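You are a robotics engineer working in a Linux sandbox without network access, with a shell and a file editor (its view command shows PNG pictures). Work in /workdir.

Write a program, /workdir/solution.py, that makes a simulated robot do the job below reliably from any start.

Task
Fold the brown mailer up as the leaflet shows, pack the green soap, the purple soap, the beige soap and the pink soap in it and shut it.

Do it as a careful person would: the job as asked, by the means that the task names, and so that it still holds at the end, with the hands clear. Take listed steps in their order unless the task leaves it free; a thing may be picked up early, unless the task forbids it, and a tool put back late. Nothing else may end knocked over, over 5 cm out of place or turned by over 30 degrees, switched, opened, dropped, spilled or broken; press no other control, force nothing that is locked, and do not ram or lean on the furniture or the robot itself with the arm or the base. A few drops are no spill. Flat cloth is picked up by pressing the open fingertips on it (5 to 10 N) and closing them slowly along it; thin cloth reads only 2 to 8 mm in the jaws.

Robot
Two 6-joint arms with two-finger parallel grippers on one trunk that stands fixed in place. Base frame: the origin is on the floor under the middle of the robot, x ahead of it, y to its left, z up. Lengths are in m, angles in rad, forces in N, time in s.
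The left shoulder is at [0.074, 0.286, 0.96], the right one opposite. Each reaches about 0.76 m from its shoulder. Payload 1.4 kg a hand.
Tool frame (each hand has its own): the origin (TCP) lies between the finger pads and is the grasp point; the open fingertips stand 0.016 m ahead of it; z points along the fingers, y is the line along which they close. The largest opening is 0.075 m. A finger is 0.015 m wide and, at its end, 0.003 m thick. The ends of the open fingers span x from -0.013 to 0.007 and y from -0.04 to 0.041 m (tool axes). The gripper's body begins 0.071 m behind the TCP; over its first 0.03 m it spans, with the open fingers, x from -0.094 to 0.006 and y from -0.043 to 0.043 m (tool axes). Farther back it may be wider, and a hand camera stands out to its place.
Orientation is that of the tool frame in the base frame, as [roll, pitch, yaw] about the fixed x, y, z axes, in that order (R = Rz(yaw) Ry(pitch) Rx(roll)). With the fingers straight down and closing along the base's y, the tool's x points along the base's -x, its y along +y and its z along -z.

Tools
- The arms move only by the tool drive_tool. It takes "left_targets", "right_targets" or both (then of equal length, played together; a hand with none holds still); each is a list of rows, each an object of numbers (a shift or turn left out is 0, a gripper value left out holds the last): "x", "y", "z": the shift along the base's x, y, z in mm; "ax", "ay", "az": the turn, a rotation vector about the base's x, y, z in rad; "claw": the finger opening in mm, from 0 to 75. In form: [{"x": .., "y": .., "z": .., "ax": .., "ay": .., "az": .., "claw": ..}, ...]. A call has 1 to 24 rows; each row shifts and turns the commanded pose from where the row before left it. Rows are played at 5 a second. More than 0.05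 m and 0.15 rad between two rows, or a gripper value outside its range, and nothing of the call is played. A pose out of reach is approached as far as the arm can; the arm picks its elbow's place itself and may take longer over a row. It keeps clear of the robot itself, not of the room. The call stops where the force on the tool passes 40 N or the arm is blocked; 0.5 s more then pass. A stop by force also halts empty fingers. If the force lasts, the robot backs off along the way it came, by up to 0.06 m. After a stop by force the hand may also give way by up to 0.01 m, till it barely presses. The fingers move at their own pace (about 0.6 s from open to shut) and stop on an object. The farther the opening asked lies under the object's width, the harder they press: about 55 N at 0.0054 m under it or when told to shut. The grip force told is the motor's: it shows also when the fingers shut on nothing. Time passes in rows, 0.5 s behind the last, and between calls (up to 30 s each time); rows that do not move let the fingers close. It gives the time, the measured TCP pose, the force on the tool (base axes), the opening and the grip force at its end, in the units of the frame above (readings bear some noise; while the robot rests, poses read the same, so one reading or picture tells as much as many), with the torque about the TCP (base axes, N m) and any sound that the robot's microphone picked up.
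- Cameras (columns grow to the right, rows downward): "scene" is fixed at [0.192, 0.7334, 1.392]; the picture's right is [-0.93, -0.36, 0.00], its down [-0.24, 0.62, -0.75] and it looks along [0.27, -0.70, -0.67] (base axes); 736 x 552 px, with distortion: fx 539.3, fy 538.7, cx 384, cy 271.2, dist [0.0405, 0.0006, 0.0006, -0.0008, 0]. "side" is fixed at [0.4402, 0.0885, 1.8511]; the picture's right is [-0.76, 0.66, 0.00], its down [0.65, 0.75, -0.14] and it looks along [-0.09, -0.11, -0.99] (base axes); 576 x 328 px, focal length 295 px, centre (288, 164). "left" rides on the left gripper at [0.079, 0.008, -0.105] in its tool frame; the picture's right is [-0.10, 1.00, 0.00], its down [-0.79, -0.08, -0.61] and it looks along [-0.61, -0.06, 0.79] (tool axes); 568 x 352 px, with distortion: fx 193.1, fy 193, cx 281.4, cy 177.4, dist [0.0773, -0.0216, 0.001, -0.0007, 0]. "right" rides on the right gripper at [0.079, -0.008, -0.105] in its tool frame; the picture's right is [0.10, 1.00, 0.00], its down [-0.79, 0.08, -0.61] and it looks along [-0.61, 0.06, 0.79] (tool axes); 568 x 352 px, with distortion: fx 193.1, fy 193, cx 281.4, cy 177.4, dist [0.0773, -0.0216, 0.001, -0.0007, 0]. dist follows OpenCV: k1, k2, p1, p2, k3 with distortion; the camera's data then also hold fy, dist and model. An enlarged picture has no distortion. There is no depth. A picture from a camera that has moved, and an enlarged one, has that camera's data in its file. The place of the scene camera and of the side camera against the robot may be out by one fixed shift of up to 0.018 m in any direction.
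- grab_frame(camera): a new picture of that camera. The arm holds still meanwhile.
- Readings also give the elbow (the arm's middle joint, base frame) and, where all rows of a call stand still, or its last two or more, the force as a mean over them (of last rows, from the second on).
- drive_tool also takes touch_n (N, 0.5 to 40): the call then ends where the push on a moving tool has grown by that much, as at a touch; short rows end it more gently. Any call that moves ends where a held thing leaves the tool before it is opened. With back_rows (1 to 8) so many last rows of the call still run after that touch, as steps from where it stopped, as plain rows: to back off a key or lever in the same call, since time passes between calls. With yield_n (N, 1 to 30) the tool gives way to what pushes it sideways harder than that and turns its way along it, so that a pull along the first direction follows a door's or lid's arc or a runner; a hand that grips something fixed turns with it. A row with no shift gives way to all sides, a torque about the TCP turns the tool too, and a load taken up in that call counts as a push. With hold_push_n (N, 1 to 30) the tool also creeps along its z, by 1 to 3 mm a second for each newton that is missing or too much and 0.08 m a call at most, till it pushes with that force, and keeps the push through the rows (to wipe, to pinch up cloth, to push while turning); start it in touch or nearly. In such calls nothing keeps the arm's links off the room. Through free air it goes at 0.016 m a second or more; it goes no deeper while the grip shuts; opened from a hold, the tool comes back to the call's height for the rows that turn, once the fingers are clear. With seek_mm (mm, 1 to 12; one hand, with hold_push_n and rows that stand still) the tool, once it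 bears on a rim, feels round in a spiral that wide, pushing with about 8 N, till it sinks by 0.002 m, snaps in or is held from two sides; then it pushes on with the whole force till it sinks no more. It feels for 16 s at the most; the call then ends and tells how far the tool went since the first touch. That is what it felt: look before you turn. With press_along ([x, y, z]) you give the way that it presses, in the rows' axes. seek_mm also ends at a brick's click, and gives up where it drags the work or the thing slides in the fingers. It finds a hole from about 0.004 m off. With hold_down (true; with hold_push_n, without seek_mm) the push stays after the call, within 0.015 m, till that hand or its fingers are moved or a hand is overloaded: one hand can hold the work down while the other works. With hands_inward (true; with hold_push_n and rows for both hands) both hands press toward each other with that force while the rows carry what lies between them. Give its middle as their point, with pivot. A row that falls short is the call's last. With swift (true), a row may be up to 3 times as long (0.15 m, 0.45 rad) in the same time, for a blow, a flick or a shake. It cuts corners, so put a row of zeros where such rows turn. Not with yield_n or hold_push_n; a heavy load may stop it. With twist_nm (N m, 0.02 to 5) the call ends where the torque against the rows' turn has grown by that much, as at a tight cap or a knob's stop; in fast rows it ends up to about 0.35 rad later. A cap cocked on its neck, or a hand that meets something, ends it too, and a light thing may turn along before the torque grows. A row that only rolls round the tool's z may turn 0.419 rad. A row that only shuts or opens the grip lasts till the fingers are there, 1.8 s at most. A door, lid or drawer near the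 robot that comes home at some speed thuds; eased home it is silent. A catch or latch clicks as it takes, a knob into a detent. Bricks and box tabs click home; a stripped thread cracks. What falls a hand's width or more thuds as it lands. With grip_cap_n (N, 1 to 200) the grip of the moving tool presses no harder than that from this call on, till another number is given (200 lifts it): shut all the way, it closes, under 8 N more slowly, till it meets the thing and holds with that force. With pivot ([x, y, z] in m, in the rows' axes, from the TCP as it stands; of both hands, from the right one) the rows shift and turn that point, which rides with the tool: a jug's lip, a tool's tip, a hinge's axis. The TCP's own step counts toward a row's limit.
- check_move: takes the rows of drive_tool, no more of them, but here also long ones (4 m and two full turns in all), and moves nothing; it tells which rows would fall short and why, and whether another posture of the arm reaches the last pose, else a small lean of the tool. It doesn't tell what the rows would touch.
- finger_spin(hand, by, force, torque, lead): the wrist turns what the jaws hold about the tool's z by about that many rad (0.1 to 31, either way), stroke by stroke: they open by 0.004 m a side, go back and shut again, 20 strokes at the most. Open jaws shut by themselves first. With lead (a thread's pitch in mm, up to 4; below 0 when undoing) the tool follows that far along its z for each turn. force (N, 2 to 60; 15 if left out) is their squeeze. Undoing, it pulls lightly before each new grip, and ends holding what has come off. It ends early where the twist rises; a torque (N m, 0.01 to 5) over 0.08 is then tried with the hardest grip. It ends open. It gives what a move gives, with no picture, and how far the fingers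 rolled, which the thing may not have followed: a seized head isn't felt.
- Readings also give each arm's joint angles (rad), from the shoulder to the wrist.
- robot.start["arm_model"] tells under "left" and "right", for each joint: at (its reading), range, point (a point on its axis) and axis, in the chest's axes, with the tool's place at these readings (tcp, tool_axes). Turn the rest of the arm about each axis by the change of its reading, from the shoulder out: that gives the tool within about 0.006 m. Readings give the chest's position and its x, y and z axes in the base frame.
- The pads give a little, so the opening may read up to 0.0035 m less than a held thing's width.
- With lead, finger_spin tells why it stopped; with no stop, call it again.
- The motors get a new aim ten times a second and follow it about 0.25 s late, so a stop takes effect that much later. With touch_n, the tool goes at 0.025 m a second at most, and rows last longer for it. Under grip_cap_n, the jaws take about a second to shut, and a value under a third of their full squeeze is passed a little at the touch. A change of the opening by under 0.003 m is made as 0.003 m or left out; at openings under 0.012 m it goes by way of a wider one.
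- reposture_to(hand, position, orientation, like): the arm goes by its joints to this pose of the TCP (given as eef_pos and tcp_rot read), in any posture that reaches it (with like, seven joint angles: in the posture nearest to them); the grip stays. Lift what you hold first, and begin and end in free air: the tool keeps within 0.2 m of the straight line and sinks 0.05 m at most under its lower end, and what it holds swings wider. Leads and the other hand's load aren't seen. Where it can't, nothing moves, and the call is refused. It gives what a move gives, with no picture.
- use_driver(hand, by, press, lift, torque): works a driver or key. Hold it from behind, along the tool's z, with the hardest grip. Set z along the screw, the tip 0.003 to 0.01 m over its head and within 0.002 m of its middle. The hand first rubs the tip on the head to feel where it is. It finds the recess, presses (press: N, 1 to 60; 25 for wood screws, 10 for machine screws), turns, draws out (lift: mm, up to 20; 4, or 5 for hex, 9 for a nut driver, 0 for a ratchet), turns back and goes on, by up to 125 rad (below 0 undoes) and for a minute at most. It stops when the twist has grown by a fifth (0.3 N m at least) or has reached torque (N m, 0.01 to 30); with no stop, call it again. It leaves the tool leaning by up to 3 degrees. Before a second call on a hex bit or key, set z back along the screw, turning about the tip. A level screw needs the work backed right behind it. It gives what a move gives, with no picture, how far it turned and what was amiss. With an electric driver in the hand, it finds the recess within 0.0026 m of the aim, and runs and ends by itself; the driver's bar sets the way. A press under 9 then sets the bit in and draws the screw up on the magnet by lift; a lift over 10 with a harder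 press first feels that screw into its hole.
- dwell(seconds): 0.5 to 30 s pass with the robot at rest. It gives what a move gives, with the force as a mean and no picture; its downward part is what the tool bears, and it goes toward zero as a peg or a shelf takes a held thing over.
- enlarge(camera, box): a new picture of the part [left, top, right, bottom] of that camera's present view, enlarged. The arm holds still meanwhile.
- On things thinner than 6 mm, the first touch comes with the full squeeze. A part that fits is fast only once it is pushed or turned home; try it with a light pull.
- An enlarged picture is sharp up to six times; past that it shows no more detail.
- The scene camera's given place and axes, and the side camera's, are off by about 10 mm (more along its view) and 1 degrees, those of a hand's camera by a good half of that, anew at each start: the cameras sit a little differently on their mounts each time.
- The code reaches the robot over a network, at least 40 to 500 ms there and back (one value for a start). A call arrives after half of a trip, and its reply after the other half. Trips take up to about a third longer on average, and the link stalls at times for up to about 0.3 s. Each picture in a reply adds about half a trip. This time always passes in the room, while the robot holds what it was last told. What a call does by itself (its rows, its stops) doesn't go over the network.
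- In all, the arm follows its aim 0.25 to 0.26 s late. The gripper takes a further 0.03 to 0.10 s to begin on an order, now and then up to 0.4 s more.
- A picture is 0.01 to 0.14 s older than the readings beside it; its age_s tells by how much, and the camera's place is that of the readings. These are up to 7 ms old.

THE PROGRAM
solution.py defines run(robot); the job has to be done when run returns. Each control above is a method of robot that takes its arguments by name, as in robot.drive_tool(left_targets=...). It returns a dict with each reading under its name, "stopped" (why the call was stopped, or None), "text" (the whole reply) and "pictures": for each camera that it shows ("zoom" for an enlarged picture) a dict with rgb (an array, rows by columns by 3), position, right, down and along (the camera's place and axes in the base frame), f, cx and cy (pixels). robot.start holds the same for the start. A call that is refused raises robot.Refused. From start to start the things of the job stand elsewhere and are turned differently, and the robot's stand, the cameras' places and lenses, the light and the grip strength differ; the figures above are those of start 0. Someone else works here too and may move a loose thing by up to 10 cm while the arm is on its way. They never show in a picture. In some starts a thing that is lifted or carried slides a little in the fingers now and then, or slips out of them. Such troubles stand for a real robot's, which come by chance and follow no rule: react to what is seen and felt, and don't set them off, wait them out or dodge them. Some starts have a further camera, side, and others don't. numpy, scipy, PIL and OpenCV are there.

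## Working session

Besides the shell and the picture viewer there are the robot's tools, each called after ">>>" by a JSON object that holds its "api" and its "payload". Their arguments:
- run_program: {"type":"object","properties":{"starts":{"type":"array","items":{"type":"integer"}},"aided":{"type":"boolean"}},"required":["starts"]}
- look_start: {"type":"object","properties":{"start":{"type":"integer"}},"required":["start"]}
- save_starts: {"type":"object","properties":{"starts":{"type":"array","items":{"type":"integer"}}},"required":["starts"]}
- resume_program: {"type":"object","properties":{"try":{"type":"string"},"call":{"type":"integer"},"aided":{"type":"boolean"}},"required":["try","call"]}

Start 0 reads:
time: 0.0
left_eef_pos: [0.2642, 0.061, 0.9819]
left_tcp_rot: [-3.124, 0.002, 3.122]
left_ft_force: [-0.3, -0.3, -0.5]
left_ft_torque: [-0.03, 0.03, -0.02]
left_gripper_width: 0.075
left_grasp_force: 0.1
left_joint angles: [0.763, 0.269, 0.0, 1.511, 1.347, 1.559, 0.744]
left_elbow: [0.1251, 0.2379, 1.2151]
right_eef_pos: [0.3087, -0.544, 0.9527]
right_tcp_rot: [-3.131, 0.016, 3.126]
right_ft_force: [0.0, 0.5, 0.6]
right_ft_torque: [-0.01, -0.03, 0.0]
right_gripper_width: 0.075
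right_grasp_force: 0.0
right_joint angles: [-0.696, 0.408, 0.0, 1.435, 1.279, 1.569, -0.681]
right_elbow: [0.1559, -0.3801, 1.202]
chest position: [0.0, -0.0, 0.96]
chest axes: [[1.0, 0.0, 0.0], [0.0, 1.0, 0.0], [0.0, 0.0, 1.0]]
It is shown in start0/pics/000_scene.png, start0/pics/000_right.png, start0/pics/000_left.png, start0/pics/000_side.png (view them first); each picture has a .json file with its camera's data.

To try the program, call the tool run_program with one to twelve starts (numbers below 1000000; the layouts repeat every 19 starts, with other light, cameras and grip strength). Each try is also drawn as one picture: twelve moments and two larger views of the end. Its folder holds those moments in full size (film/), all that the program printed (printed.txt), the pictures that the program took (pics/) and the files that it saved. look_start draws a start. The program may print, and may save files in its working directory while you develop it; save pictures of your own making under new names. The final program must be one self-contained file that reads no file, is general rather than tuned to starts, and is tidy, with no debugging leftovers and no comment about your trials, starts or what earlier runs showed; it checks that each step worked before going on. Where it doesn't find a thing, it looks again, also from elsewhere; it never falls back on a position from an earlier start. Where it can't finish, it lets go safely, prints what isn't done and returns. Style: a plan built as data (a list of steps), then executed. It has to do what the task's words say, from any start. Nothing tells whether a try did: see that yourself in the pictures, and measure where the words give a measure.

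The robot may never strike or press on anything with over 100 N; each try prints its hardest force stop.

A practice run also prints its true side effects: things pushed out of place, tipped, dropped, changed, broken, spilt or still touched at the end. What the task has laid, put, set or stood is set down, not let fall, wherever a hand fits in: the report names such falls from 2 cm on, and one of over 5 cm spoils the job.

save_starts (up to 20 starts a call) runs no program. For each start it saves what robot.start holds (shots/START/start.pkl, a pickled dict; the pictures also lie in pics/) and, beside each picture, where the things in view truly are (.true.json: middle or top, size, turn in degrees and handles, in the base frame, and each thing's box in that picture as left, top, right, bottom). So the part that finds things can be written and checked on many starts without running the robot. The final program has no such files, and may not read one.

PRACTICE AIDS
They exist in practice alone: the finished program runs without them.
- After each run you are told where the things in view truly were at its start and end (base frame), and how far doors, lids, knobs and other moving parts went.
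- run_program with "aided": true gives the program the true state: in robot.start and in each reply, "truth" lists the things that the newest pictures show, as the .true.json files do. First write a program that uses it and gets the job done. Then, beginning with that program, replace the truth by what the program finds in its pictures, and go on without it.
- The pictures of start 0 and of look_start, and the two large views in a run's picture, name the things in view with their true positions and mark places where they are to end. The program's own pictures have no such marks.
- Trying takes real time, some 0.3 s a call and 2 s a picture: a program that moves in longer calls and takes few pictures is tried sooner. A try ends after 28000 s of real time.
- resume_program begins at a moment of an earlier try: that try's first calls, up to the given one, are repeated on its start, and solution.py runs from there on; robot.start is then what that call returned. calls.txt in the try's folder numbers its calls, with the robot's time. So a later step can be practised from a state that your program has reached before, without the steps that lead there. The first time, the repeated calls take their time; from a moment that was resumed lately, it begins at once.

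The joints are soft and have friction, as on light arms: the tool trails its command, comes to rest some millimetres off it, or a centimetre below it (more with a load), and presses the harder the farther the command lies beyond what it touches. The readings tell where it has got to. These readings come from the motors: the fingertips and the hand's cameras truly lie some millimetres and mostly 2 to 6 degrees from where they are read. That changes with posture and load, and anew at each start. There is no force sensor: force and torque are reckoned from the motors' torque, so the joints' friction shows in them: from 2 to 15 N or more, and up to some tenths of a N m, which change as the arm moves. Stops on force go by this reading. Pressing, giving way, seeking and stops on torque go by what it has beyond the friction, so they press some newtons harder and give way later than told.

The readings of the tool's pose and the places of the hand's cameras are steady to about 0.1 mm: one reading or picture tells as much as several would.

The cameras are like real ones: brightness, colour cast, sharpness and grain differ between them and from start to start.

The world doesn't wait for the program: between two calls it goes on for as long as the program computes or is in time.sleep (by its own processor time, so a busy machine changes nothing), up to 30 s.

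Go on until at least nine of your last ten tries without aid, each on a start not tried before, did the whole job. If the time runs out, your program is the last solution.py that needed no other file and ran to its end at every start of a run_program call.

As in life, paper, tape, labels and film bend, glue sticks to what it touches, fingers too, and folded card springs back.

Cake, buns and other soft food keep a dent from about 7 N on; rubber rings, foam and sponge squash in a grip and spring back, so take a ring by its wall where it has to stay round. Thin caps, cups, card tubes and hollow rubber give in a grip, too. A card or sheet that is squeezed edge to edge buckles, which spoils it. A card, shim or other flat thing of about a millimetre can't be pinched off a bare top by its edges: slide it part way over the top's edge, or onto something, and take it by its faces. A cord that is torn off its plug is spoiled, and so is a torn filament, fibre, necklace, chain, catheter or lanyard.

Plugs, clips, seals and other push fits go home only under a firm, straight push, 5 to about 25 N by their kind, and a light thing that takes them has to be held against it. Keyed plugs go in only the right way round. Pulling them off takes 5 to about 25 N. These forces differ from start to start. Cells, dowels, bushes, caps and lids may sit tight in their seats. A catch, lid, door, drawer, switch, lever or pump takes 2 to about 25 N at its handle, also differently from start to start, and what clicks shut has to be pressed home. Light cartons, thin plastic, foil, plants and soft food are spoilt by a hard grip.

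```bash
cd /workdir; ls -laR . | head -60; cat start0/pics/*.json; nproc; free -g; python3 -V; pip list 2>/dev/null
```

```text
.:
total 16
drwxr-xr-x  4 agent agent 4096 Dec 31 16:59 .
drwxr-xr-x 22 root  root  4096 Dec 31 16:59 ..
drwxr-xr-x  2 agent agent 4096 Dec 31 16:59 pics
drwxr-xr-x  3 agent agent 4096 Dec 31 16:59 start0

./pics:
total 8
drwxr-xr-x 2 agent agent 4096 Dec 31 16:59 .
drwxr-xr-x 4 agent agent 4096 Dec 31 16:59 ..

./start0:
total 12
drwxr-xr-x 3 agent agent 4096 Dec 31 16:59 .
drwxr-xr-x 4 agent agent 4096 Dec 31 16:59 ..
drwxr-xr-x 2 agent agent 4096 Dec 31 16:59 pics

./start0/pics:
total 1384
drwxr-xr-x 2 agent agent   4096 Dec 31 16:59 .
drwxr-xr-x 3 agent agent   4096 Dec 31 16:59 ..
-rw-r--r-- 1 agent agent    277 Jan  1  1970 000_left.json
-rw-r--r-- 1 agent agent 296167 Jan  1  1970 000_left.png
-rw-r--r-- 1 agent agent    276 Jan  1  1970 000_right.json
-rw-r--r-- 1 agent agent 258091 Jan  1  1970 000_right.png
-rw-r--r-- 1 agent agent    275 Jan  1  1970 000_scene.json
-rw-r--r-- 1 agent agent 516380 Jan  1  1970 000_scene.png
-rw-r--r-- 1 agent agent    197 Jan  1  1970 000_side.json
-rw-r--r-- 1 agent agent 311051 Jan  1  1970 000_side.png
{"position": [0.1853, 0.0724, 1.0857], "right": [0.116, 0.9931, -0.0183], "down": [0.7849, -0.0804, 0.6144], "along": [0.6087, -0.0856, -0.7888], "f": 193.1, "cx": 281.4, "cy": 177.4, "fy": 193.0, "dist": [0.0773, -0.0216, 0.001, -0.0007, 0], "model": "radial", "age_s": 0.018}{"position": [0.2268, -0.5488, 1.056], "right": [-0.0824, 0.9965, -0.0128], "down": [0.7791, 0.0724, 0.6227], "along": [0.6214, 0.0413, -0.7824], "f": 193.1, "cx": 281.4, "cy": 177.4, "fy": 193.0, "dist": [0.0773, -0.0216, 0.001, -0.0007, 0], "model": "radial", "age_s": 0.04}{"position": [0.192, 0.7334, 1.392], "right": [-0.9327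, -0.3607, 0.0], "down": [-0.2399, 0.6203, -0.7468], "along": [0.2694, -0.6965, -0.6651], "f": 539.3, "cx": 384.0, "cy": 271.2, "fy": 538.7, "dist": [0.0405, 0.0006, 0.0006, -0.0008, 0], "model": "radial", "age_s": 0.084}{"position": [0.4402, 0.0885, 1.8511], "right": [-0.755, 0.6557, 0.0], "down": [0.6492, 0.7475, -0.1407], "along": [-0.0923, -0.1062, -0.9901], "f": 295.3, "cx": 288.0, "cy": 164.0, "age_s": 0.067}2
               total        used        free      shared  buff/cache   available
Mem:               3           0           3           0           0           3
Swap:              0           0           0
Python 3.13.15
```

View /workdir/start0/pics/000_scene.png

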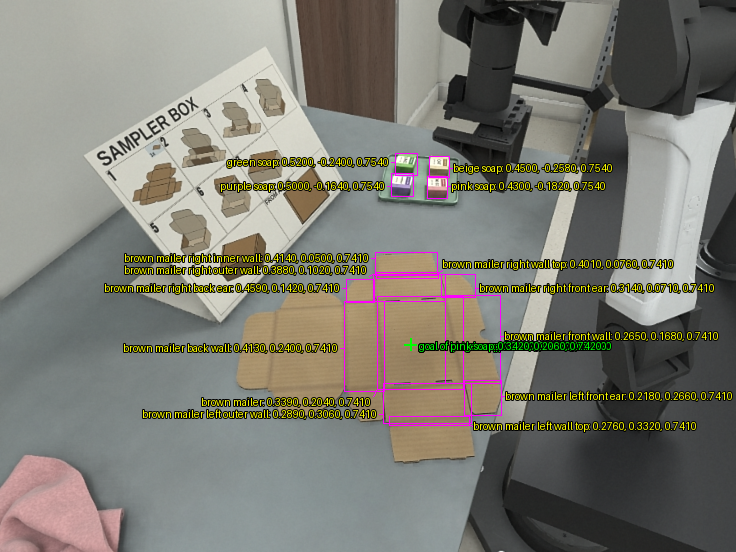

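View /workdir/start0/pics/000_right.png

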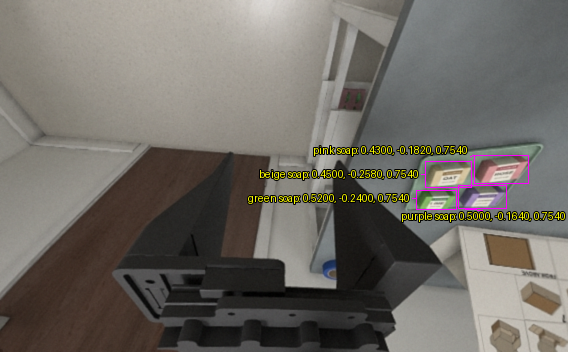

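View /workdir/start0/pics/000_left.png

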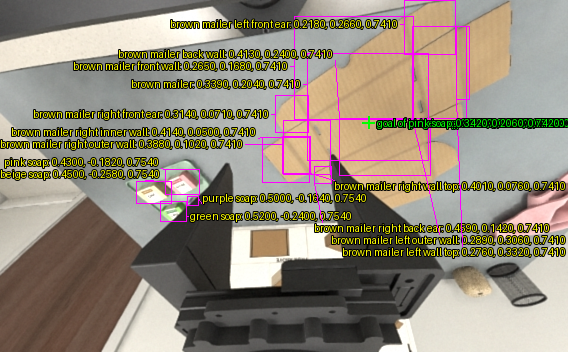

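View /workdir/start0/pics/000_side.png

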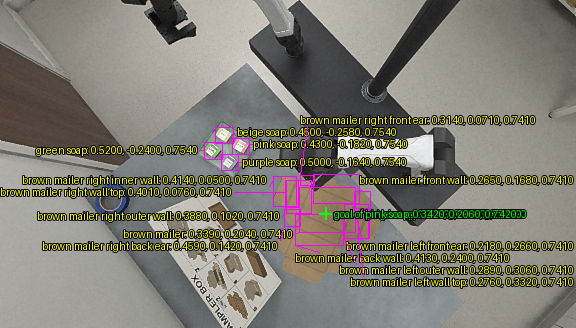

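>>> {"api": "save_starts", "payload": {"starts": [0,1,2,3,4,5,6,7,8,9,10,11,12,13,14,15,16,17,18]}}

```text
shots/0: start.pkl, pics/000_scene.true.json, pics/000_right.true.json, pics/000_left.true.json, pics/000_side.true.json
shots/1: start.pkl, pics/000_scene.true.json, pics/000_right.true.json, pics/000_left.true.json, pics/000_side.true.json
shots/2: start.pkl, pics/000_scene.true.json, pics/000_right.true.json, pics/000_left.true.json, pics/000_side.true.json
shots/3: start.pkl, pics/000_scene.true.json, pics/000_right.true.json, pics/000_left.true.json, pics/000_side.true.json
shots/4: start.pkl, pics/000_scene.true.json, pics/000_right.true.json, pics/000_left.true.json, pics/000_side.true.json
shots/5: start.pkl, pics/000_scene.true.json, pics/000_right.true.json, pics/000_left.true.json, pics/000_side.true.json
shots/6: start.pkl, pics/000_scene.true.json, pics/000_right.true.json, pics/000_left.true.json, pics/000_side.true.json
shots/7: start.pkl, pics/000_scene.true.json, pics/000_right.true.json, pics/000_left.true.json, pics/000_side.true.json
shots/8: start.pkl, pics/000_scene.true.json, pics/000_right.true.json, pics/000_left.true.json, pics/000_side.true.json
shots/9: start.pkl, pics/000_scene.true.json, pics/000_right.true.json, pics/000_left.true.json, pics/000_side.true.json
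shots/10: start.pkl, pics/000_scene.true.json, pics/000_right.true.json, pics/000_left.true.json, pics/000_side.true.json
shots/11: start.pkl, pics/000_scene.true.json, pics/000_right.true.json, pics/000_left.true.json, pics/000_side.true.json
shots/12: start.pkl, pics/000_scene.true.json, pics/000_right.true.json, pics/000_left.true.json, pics/000_side.true.json
shots/13: start.pkl, pics/000_scene.true.json, pics/000_right.true.json, pics/000_left.true.json, pics/000_side.true.json
shots/14: start.pkl, pics/000_scene.true.json, pics/000_right.true.json, pics/000_left.true.json, pics/000_side.true.json
shots/15: start.pkl, pics/000_scene.true.json, pics/000_right.true.json, pics/000_left.true.json, pics/000_side.true.json
shots/16: start.pkl, pics/000_scene.true.json, pics/000_right.true.json, pics/000_left.true.json, pics/000_side.true.json
shots/17: start.pkl, pics/000_scene.true.json, pics/000_right.true.json, pics/000_left.true.json, pics/000_side.true.json
shots/18: start.pkl, pics/000_scene.true.json, pics/000_right.true.json, pics/000_left.true.json, pics/000_side.true.json
```

```bash
cd /workdir; cat > solution.py <<'E'
import numpy as np
from PIL import Image
def run(robot):
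    print({k:v for k,v in robot.start.items() if k!='pictures'})
    for i,b in enumerate([[80,40,380,330],[90,120,220,240],[170,70,300,190],[150,170,280,290],[220,130,350,250],[230,240,520,470],[360,130,480,220]]):
        r=robot.enlarge(camera='scene',box=b)
        p=r['pictures']['zoom']
        Image.fromarray(p['rgb']).save(f'z{i}.png')
        print(r['text'],{k:v for k,v in p.items() if k!='rgb'},p['rgb'].shape)
E
```

```text
(no output)
```

>>> {"api": "run_program", "payload": {"starts": [0], "aided": true}}

```text
start 0: the program ran to its end; ended at 2 s after 7 calls; force stops 0; side effects: none; picture: runs/002_start0/film.png
truly, at the start (base frame, m): brown mailer middle [0.339, 0.204, 0.741], turned -64.0 degrees; green soap middle [0.52, -0.24, 0.754], turned 100.0 degrees; brown mailer inside top [0.342, 0.206, 0.742], turned -64.0 degrees; purple soap middle [0.5, -0.164, 0.754], turned 103.0 degrees; beige soap middle [0.45, -0.258, 0.754], turned 106.0 degrees; pink soap middle [0.43, -0.182, 0.754], turned 109.0 degrees; brown mailer right front ear middle [0.314, 0.071, 0.741], turned to -0.0 degrees (shut 90.0, open 0.0); brown mailer front wall middle [0.265, 0.168, 0.741], turned to 0.0 degrees (shut 90.0, open 0.0); brown mailer right outer wall middle [0.388, 0.102, 0.741], turned to -0.0 degrees (shut 90.0, open 0.0); brown mailer right wall top middle [0.401, 0.076, 0.741], turned to 0.0 degrees (shut 90.0, open 0.0); brown mailer right inner wall middle [0.414, 0.05, 0.741], turned to 0.0 degrees (shut 90.0, open 0.0); brown mailer left front ear middle [0.218, 0.266, 0.741], turned to -0.0 degrees (shut 90.0, open 0.0); brown mailer right back ear middle [0.459, 0.142, 0.741], turned to 0.0 degrees (shut 90.0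, open 0.0); brown mailer back wall middle [0.413, 0.24, 0.741], turned to -0.0 degrees (shut 90.0, open 0.0); brown mailer left outer wall middle [0.289, 0.306, 0.741], turned to -0.0 degrees (shut 90.0, open 0.0); brown mailer left wall top middle [0.276, 0.332, 0.741], turned to 0.0 degrees (shut 90.0, open 0.0)
truly, at the end (base frame, m): brown mailer middle [0.339, 0.204, 0.741], turned -64.0 degrees; green soap middle [0.52, -0.24, 0.754], turned 100.0 degrees; brown mailer inside top [0.342, 0.206, 0.742], turned -64.0 degrees; purple soap middle [0.5, -0.164, 0.754], turned 103.0 degrees; beige soap middle [0.45, -0.258, 0.754], turned 106.0 degrees; pink soap middle [0.43, -0.182, 0.754], turned 109.0 degrees; brown mailer right front ear middle [0.314, 0.071, 0.741], turned to -0.0 degrees (shut 90.0, open 0.0); brown mailer front wall middle [0.265, 0.168, 0.741], turned to 0.0 degrees (shut 90.0, open 0.0); brown mailer right outer wall middle [0.388, 0.102, 0.741], turned to -0.0 degrees (shut 90.0, open 0.0); brown mailer right wall top middle [0.401, 0.076, 0.741], turned to 0.0 degrees (shut 90.0, open 0.0); brown mailer right inner wall middle [0.414, 0.05, 0.741], turned to 0.0 degrees (shut 90.0, open 0.0); brown mailer left front ear middle [0.218, 0.266, 0.741], turned to -0.0 degrees (shut 90.0, open 0.0); brown mailer right back ear middle [0.459, 0.142, 0.741], turned to 0.0 degrees (shut 90.0, open 0.0); brown mailer back wall middle [0.413, 0.24, 0.741], turned to -0.0 degrees (shut 90.0, open 0.0); brown mailer left outer wall middle [0.289, 0.306, 0.741], turned to -0.0 degrees (shut 90.0, open 0.0); brown mailer left wall top middle [0.276, 0.332, 0.741], turned to 0.0 degrees (shut 90.0, open 0.0)
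truly, parts that move: brown mailer right front ear turns from 90 (shut) to 0 (open) degrees: -0 at the start, -0 to -0 on the way, -0 at the end; brown mailer front wall turns from 90 (shut) to 0 (open) degrees: 0 at the start, 0 to 0 on the way, 0 at the end; brown mailer right outer wall turns from 90 (shut) to 0 (open) degrees: -0 at the start, -0 to -0 on the way, -0 at the end; brown mailer right wall top turns from 90 (shut) to 0 (open) degrees: 0 at the start, 0 to 0 on the way, 0 at the end; brown mailer right inner wall turns from 90 (shut) to 0 (open) degrees: 0 at the start, 0 to 0 on the way, 0 at the end; brown mailer left front ear turns from 90 (shut) to 0 (open) degrees: -0 at the start, -0 to -0 on the way, -0 at the end; brown mailer right back ear turns from 90 (shut) to 0 (open) degrees: 0 at the start, 0 to 0 on the way, 0 at the end; brown mailer back wall turns from 90 (shut) to 0 (open) degrees: -0 at the start, -0 to -0 on the way, -0 at the end
0.5419, 0.2338], [0.3806, -0.5682, 0.1606], [0.3508, -0.5432, 0.1245]], 'axis': [[0.0, 0.0, 1.0], [0.6416, 0.767, 0.0], [0.0, 0.0, 0.0], [0.6416, 0.767, 0.0], [0.6416, 0.767, 0.0], [-0.7669, 0.6415, -0.0186], [0.0151, -0.0109, -0.9998]], 'slides': [False, False, False, False, False, False, False], 'tcp': [0.3088, -0.544, -0.0071], 'tool_axes': [[-0.9998, 0.0156, -0.0153], [0.0157, 0.9998, -0.0107], [0.0151, -0.0109, -0.9998]]}}}
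1.91 times; it has an f, cx and cy of its own {'position': array([0.192 , 0.7334, 1.392 ]), 'right': array([-0.9327, -0.3607,  0.    ]), 'down': array([-0.2399,  0.6203, -0.7468]), 'along': array([ 0.2694, -0.6965, -0.6651]), 'f': 1027.9, 'cx': 657.2, 'cy': 438.1, 'age_s': 0.077} (550, 736, 3)
4.61 times; it has an f, cx and cy of its own {'position': array([0.192 , 0.7334, 1.392 ]), 'right': array([-0.9327, -0.3607,  0.    ]), 'down': array([-0.2399,  0.6203, -0.7468]), 'along': array([ 0.2694, -0.6965, -0.6651]), 'f': 2484.0, 'cx': 1411.1, 'cy': 692.6, 'age_s': 0.053} (550, 736, 3)
4.61 times; it has an f, cx and cy of its own {'position': array([0.192 , 0.7334, 1.392 ]), 'right': array([-0.9327, -0.3607,  0.    ]), 'down': array([-0.2399,  0.6203, -0.7468]), 'along': array([ 0.2694, -0.6965, -0.6651]), 'f': 2485.7, 'cx': 1049.2, 'cy': 922.5, 'age_s': 0.095} (550, 736, 3)
4.59 times; it has an f, cx and cy of its own {'position': array([0.192 , 0.7334, 1.392 ]), 'right': array([-0.9327, -0.3607,  0.    ]), 'down': array([-0.2399,  0.6203, -0.7468]), 'along': array([ 0.2694, -0.6965, -0.6651]), 'f': 2477.2, 'cx': 1138.7, 'cy': 464.0, 'age_s': 0.071} (550, 736, 3)
4.59 times; it has an f, cx and cy of its own {'position': array([0.192 , 0.7334, 1.392 ]), 'right': array([-0.9327, -0.3607,  0.    ]), 'down': array([-0.2399,  0.6203, -0.7468]), 'along': array([ 0.2694, -0.6965, -0.6651]), 'f': 2477.2, 'cx': 820.7, 'cy': 647.5, 'age_s': 0.103} (550, 736, 3)
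2.40 times; it has an f, cx and cy of its own {'position': array([0.192 , 0.7334, 1.392 ]), 'right': array([-0.9327, -0.3607,  0.    ]), 'down': array([-0.2399,  0.6203, -0.7468]), 'along': array([ 0.2694, -0.6965, -0.6651]), 'f': 1296.1, 'cx': 389.1, 'cy': 74.9, 'age_s': 0.069} (550, 736, 3)
6.13 times; it has an f, cx and cy of its own {'position': array([0.192 , 0.7334, 1.392 ]), 'right': array([-0.9327, -0.3607,  0.    ]), 'down': array([-0.2399,  0.6203, -0.7468]), 'along': array([ 0.2694, -0.6965, -0.6651]), 'f': 3304.4, 'cx': 147.5, 'cy': 863.8, 'age_s': 0.064} (550, 736, 3)
```

```bash
cd /workdir; ls -R runs | head -50; cat runs/002_start0/printed.txt | head -c 12000; cat shots/0/pics/000_scene.true.json
```

```text
runs:
002_start0

runs/002_start0:
calls.txt
film
film.png
pics
printed.txt
solution.py
z0.png
z1.png
z2.png
z3.png
z4.png
z5.png
z6.png

runs/002_start0/film:
00_0s.png
01_0s.png
02_0s.png
03_0s.png
04_0s.png
05_0s.png
06_2s.png
07_2s.png
08_2s.png
09_2s.png
10_2s.png
11_2s.png

runs/002_start0/pics:
000_left.json
000_left.png
000_right.json
000_right.png
000_scene.json
000_scene.png
000_side.json
000_side.png
001_zoom.json
001_zoom.png
002_zoom.json
002_zoom.png
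003_zoom.json
003_zoom.png
004_zoom.json
004_zoom.png
005_zoom.json
{'stopped': None, 'text': 'time: 0.0\nleft_eef_pos: [0.2642, 0.061, 0.9819]\nleft_tcp_rot: [-3.124, 0.002, 3.122]\nleft_ft_force: [-0.3, -0.3, -0.5]\nleft_ft_torque: [-0.03, 0.03, -0.02]\nleft_gripper_width: 0.075\nleft_grasp_force: 0.1\nleft_joint angles: [0.763, 0.269, 0.0, 1.511, 1.347, 1.559, 0.744]\nleft_elbow: [0.1251, 0.2379, 1.2151]\nright_eef_pos: [0.3087, -0.544, 0.9527]\nright_tcp_rot: [-3.131, 0.016, 3.126]\nright_ft_force: [0.0, 0.5, 0.6]\nright_ft_torque: [-0.01, -0.03, 0.0]\nright_gripper_width: 0.075\nright_grasp_force: 0.0\nright_joint angles: [-0.696, 0.408, 0.0, 1.435, 1.279, 1.569, -0.681]\nright_elbow: [0.1559, -0.3801, 1.202]\nchest position: [0.0, -0.0, 0.96]\nchest axes: [[1.0, 0.0, 0.0], [0.0, 1.0, 0.0], [0.0, 0.0, 1.0]]', 'time': 0.0, 'left_eef_pos': [0.2642, 0.061, 0.9819], 'left_tcp_rot': [-3.124, 0.002, 3.122], 'left_ft_force': [-0.3, -0.3, -0.5], 'left_ft_torque': [-0.03, 0.03, -0.02], 'left_gripper_width': 0.075, 'left_grasp_force': 0.1, 'left_joint angles': [0.763, 0.269, 0.0, 1.511, 1.347, 1.559, 0.744], 'left_elbow': [0.1251, 0.2379, 1.2151], 'right_eef_pos': [0.3087, -0.544, 0.9527], 'right_tcp_rot': [-3.131, 0.016, 3.126], 'right_ft_force': [0.0, 0.5, 0.6], 'right_ft_torque': [-0.01, -0.03, 0.0], 'right_gripper_width': 0.075, 'right_grasp_force': 0.0, 'right_joint angles': [-0.696, 0.408, 0.0, 1.435, 1.279, 1.569, -0.681], 'right_elbow': [0.1559, -0.3801, 1.202], 'chest position': [0.0, -0.0, 0.96], 'chest axes': [[1.0, 0.0, 0.0], [0.0, 1.0, 0.0], [0.0, 0.0, 1.0]], 'truth': [{'name': 'brown mailer', 'centre': [0.339, 0.204, 0.741], 'size': [0.174, 0.112, 0.002], 'yaw': -64.0, 'tilt': 0, 'foot_top_z': [0.74, 0.742]}, {'name': 'green soap', 'centre': [0.52, -0.24, 0.754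], 'size': [0.052, 0.04, 0.02], 'yaw': 100.0, 'tilt': 0, 'foot_top_z': [0.744, 0.764]}, {'name': 'brown mailer inside', 'top': [0.342, 0.206, 0.742], 'size': [0.132, 0.086], 'yaw': -64.0}, {'name': 'purple soap', 'centre': [0.5, -0.164, 0.754], 'size': [0.052, 0.04, 0.02], 'yaw': 103.0, 'tilt': 0, 'foot_top_z': [0.744, 0.764]}, {'name': 'beige soap', 'centre': [0.45, -0.258, 0.754], 'size': [0.052, 0.04, 0.02], 'yaw': 106.0, 'tilt': 0, 'foot_top_z': [0.744, 0.764]}, {'name': 'pink soap', 'centre': [0.43, -0.182, 0.754], 'size': [0.052, 0.04, 0.02], 'yaw': 109.0, 'tilt': 0, 'foot_top_z': [0.744, 0.764]}, {'name': 'brown mailer right front ear', 'centre': [0.314, 0.071, 0.741], 'handles': [[0.326, 0.055, 0.741]], 'moves': 'turns', 'axis': [-0.9, -0.44, 0.0], 'pivot': [0.301, 0.092, 0.741], 'now': -0.0, 'shut_open': [90.0, 0.0]}, {'name': 'brown mailer front wall', 'centre': [0.265, 0.168, 0.741], 'moves': 'turns', 'axis': [-0.44, 0.9, 0.0], 'pivot': [0.288, 0.179, 0.741], 'now': 0.0, 'shut_open': [90.0, 0.0]}, {'name': 'brown mailer right outer wall', 'centre': [0.388, 0.102, 0.741], 'moves': 'turns', 'axis': [-0.9, -0.44, 0.0], 'pivot': [0.377, 0.126, 0.741], 'now': -0.0, 'shut_open': [90.0, 0.0]}, {'name': 'brown mailer right wall top', 'centre': [0.401, 0.076, 0.741], 'moves': 'turns', 'axis': [-0.9, -0.44, 0.0], 'pivot': [0.4, 0.079, 0.741], 'now': 0.0, 'shut_open': [90.0, 0.0]}, {'name': 'brown mailer right inner wall', 'centre': [0.414, 0.05, 0.741], 'handles': [[0.422, 0.034, 0.741]], 'moves': 'turns', 'axis': [-0.9, -0.44, 0.0], 'pivot': [0.402, 0.073, 0.741], 'now': 0.0, 'shut_open': [90.0, 0.0]}, {'name': 'brown mailer left front ear', 'centre': [0.218, 0.266, 0.741], 'handles': [[0.213, 0.285, 0.741]], 'moves': 'turns', 'axis': [0.9, 0.44, 0.0], 'pivot': [0.227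, 0.243, 0.741], 'now': -0.0, 'shut_open': [90.0, 0.0]}, {'name': 'brown mailer right back ear', 'centre': [0.459, 0.142, 0.741], 'handles': [[0.464, 0.122, 0.741]], 'moves': 'turns', 'axis': [-0.9, -0.44, 0.0], 'pivot': [0.45, 0.165, 0.741], 'now': 0.0, 'shut_open': [90.0, 0.0]}, {'name': 'brown mailer back wall', 'centre': [0.413, 0.24, 0.741], 'moves': 'turns', 'axis': [0.44, -0.9, 0.0], 'pivot': [0.389, 0.229, 0.741], 'now': -0.0, 'shut_open': [90.0, 0.0]}, {'name': 'brown mailer left outer wall', 'centre': [0.289, 0.306, 0.741], 'moves': 'turns', 'axis': [0.9, 0.44, 0.0], 'pivot': [0.3, 0.282, 0.741], 'now': -0.0, 'shut_open': [90.0, 0.0]}, {'name': 'brown mailer left wall top', 'centre': [0.276, 0.332, 0.741], 'moves': 'turns', 'axis': [0.9, 0.44, 0.0], 'pivot': [0.277, 0.329, 0.741], 'now': 0.0, 'shut_open': [90.0, 0.0]}], 'arm_model': {'left': {'at': [0.76271, 0.26878, 0.0, 1.51215, 1.34739, 1.55893, 0.74351], 'range': [[-2.58309, 3.01942], [-1.53589, 2.05949], [0.0, 0.0], [0.03491, 3.05433], [-1.53589, 1.53589], [0.03491, 3.10669], [-2.05949, 2.05949]], 'point': [[0.06, 0.3, -0.0409], [0.0744, 0.2862, 0.0], [0.0744, 0.2862, 0.0], [0.1251, 0.2377, 0.2545], [0.3074, 0.0635, 0.2621], [0.3367, 0.0356, 0.1887], [0.3082, 0.0622, 0.1528]], 'axis': [[0.0, 0.0, -1.0], [0.6909, 0.723, 0.0], [0.0, 0.0, 0.0], [0.6909, 0.723, 0.0], [0.6909, 0.723, 0.0], [0.7229, -0.6908, 0.0134], [-0.0014, 0.0179, 0.9998]], 'slides': [False, False, False, False, False, False, False], 'tcp': [0.2644, 0.0608, 0.0218], 'tool_axes': [[-0.9998, 0.0193, -0.0018], [0.0193, 0.9997, -0.0178], [0.0014, -0.0179, -0.9998]]}, 'right': {'at': [-0.69656, 0.40893, 0.0, 1.43536, 1.27863, 1.56957, -0.68103], 'range': [[-2.58309, 3.01942], [-1.53589, 2.05949], [0.0, 0.0], [0.03491, 3.05433], [-1.53589, 1.53589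], [0.03491, 3.10669], [-2.05949, 2.05949]], 'point': [[0.06, -0.3, -0.0409], [0.0754, -0.3128, 0.0], [0.0754, -0.3128, 0.0], [0.1559, -0.3802, 0.2422], [0.3492, -0.5419, 0.2338], [0.3806, -0.5682, 0.1606], [0.3508, -0.5432, 0.1245]], 'axis': [[0.0, 0.0, 1.0], [0.6416, 0.767, 0.0], [0.0, 0.0, 0.0], [0.6416, 0.767, 0.0], [0.6416, 0.767, 0.0], [-0.7669, 0.6415, -0.0186], [0.0151, -0.0109, -0.9998]], 'slides': [False, False, False, False, False, False, False], 'tcp': [0.3088, -0.544, -0.0071], 'tool_axes': [[-0.9998, 0.0156, -0.0153], [0.0157, 0.9998, -0.0107], [0.0151, -0.0109, -0.9998]]}}}
1.91 times; it has an f, cx and cy of its own {'position': array([0.192 , 0.7334, 1.392 ]), 'right': array([-0.9327, -0.3607,  0.    ]), 'down': array([-0.2399,  0.6203, -0.7468]), 'along': array([ 0.2694, -0.6965, -0.6651]), 'f': 1027.9, 'cx': 657.2, 'cy': 438.1, 'age_s': 0.077} (550, 736, 3)
4.61 times; it has an f, cx and cy of its own {'position': array([0.192 , 0.7334, 1.392 ]), 'right': array([-0.9327, -0.3607,  0.    ]), 'down': array([-0.2399,  0.6203, -0.7468]), 'along': array([ 0.2694, -0.6965, -0.6651]), 'f': 2484.0, 'cx': 1411.1, 'cy': 692.6, 'age_s': 0.053} (550, 736, 3)
4.61 times; it has an f, cx and cy of its own {'position': array([0.192 , 0.7334, 1.392 ]), 'right': array([-0.9327, -0.3607,  0.    ]), 'down': array([-0.2399,  0.6203, -0.7468]), 'along': array([ 0.2694, -0.6965, -0.6651]), 'f': 2485.7, 'cx': 1049.2, 'cy': 922.5, 'age_s': 0.095} (550, 736, 3)
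4.59 times; it has an f, cx and cy of its own {'position': array([0.192 , 0.7334, 1.392 ]), 'right': array([-0.9327, -0.3607,  0.    ]), 'down': array([-0.2399,  0.6203, -0.7468]), 'along': array([ 0.2694, -0.6965, -0.6651]), 'f': 2477.2, 'cx': 1138.7, 'cy': 464.0, 'age_s': 0.071} (550, 736, 3)
4.59 times; it has an f, cx and cy of its own {'position': array([0.192 , 0.7334, 1.392 ]), 'right': array([-0.9327, -0.3607,  0.    ]), 'down': array([-0.2399,  0.6203, -0.7468]), 'along': array([ 0.2694, -0.6965, -0.6651]), 'f': 2477.2, 'cx': 820.7, 'cy': 647.5, 'age_s': 0.103} (550, 736, 3)
2.40 times; it has an f, cx and cy of its own {'position': array([0.192 , 0.7334, 1.392 ]), 'right': array([-0.9327, -0.3607,  0.    ]), 'down': array([-0.2399,  0.6203, -0.7468]), 'along': array([ 0.2694, -0.6965, -0.6651]), 'f': 1296.1, 'cx': 389.1, 'cy': 74.9, 'age_s': 0.069} (550, 736, 3)
6.13 times; it has an f, cx and cy of its own {'position': array([0.192 , 0.7334, 1.392 ]), 'right': array([-0.9327, -0.3607,  0.    ]), 'down': array([-0.2399,  0.6203, -0.7468]), 'along': array([ 0.2694, -0.6965, -0.6651]), 'f': 3304.4, 'cx': 147.5, 'cy': 863.8, 'age_s': 0.064} (550, 736, 3)
{"time_s": 0.0, "things": [{"name": "brown mailer", "centre": [0.339, 0.204, 0.741], "size": [0.174, 0.112, 0.002], "yaw": -64.0, "tilt": 0, "foot_top_z": [0.74, 0.742], "box": [377, 296, 463, 389]}, {"name": "green soap", "centre": [0.52, -0.24, 0.754], "size": [0.052, 0.04, 0.02], "yaw": 100.0, "tilt": 0, "foot_top_z": [0.744, 0.764], "box": [395, 153, 417, 175]}, {"name": "brown mailer inside", "top": [0.342, 0.206, 0.742], "size": [0.132, 0.086], "yaw": -64.0}, {"name": "purple soap", "centre": [0.5, -0.164, 0.754], "size": [0.052, 0.04, 0.02], "yaw": 103.0, "tilt": 0, "foot_top_z": [0.744, 0.764], "box": [391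, 173, 413, 196]}, {"name": "beige soap", "centre": [0.45, -0.258, 0.754], "size": [0.052, 0.04, 0.02], "yaw": 106.0, "tilt": 0, "foot_top_z": [0.744, 0.764], "box": [429, 156, 449, 177]}, {"name": "pink soap", "centre": [0.43, -0.182, 0.754], "size": [0.052, 0.04, 0.02], "yaw": 109.0, "tilt": 0, "foot_top_z": [0.744, 0.764], "box": [427, 176, 447, 198]}, {"name": "brown mailer right front ear", "centre": [0.314, 0.071, 0.741], "handles": [[0.326, 0.055, 0.741]], "moves": "turns", "axis": [-0.9, -0.44, 0.0], "pivot": [0.301, 0.092, 0.741], "now": -0.0, "shut_open": [90.0, 0.0], "box": [441, 274, 475, 297]}, {"name": "brown mailer front wall", "centre": [0.265, 0.168, 0.741], "moves": "turns", "axis": [-0.44, 0.9, 0.0], "pivot": [0.288, 0.179, 0.741], "now": 0.0, "shut_open": [90.0, 0.0], "box": [445, 295, 500, 383]}, {"name": "brown mailer right outer wall", "centre": [0.388, 0.102, 0.741], "moves": "turns", "axis": [-0.9, -0.44, 0.0], "pivot": [0.377, 0.126, 0.741], "now": -0.0, "shut_open": [90.0, 0.0], "box": [373, 274, 445, 301]}, {"name": "brown mailer right wall top", "centre": [0.401, 0.076, 0.741], "moves": "turns", "axis": [-0.9, -0.44, 0.0], "pivot": [0.4, 0.079, 0.741], "now": 0.0, "shut_open": [90.0, 0.0], "box": [376, 272, 438, 278]}, {"name": "brown mailer right inner wall", "centre": [0.414, 0.05, 0.741], "handles": [[0.422, 0.034, 0.741]], "moves": "turns", "axis": [-0.9, -0.44, 0.0], "pivot": [0.402, 0.073, 0.741], "now": 0.0, "shut_open": [90.0, 0.0], "box": [375, 252, 437, 275]}, {"name": "brown mailer left front ear", "centre": [0.218, 0.266, 0.741], "handles": [[0.213, 0.285, 0.741]], "moves": "turns", "axis": [0.9, 0.44, 0.0], "pivot": [0.227, 0.243, 0.741], "now": -0.0, "shut_open": [90.0, 0.0], "box": [464, 380, 501, 415]}, {"name": "brown mailer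 right back ear", "centre": [0.459, 0.142, 0.741], "handles": [[0.464, 0.122, 0.741]], "moves": "turns", "axis": [-0.9, -0.44, 0.0], "pivot": [0.45, 0.165, 0.741], "now": 0.0, "shut_open": [90.0, 0.0], "box": [346, 279, 374, 302]}, {"name": "brown mailer back wall", "centre": [0.413, 0.24, 0.741], "moves": "turns", "axis": [0.44, -0.9, 0.0], "pivot": [0.389, 0.229, 0.741], "now": -0.0, "shut_open": [90.0, 0.0], "box": [344, 301, 384, 391]}, {"name": "brown mailer left outer wall", "centre": [0.289, 0.306, 0.741], "moves": "turns", "axis": [0.9, 0.44, 0.0], "pivot": [0.3, 0.282, 0.741], "now": -0.0, "shut_open": [90.0, 0.0], "box": [383, 383, 471, 423]}, {"name": "brown mailer left wall top", "centre": [0.276, 0.332, 0.741], "moves": "turns", "axis": [0.9, 0.44, 0.0], "pivot": [0.277, 0.329, 0.741], "now": 0.0, "shut_open": [90.0, 0.0], "box": [389, 416, 469, 425]}]}
```

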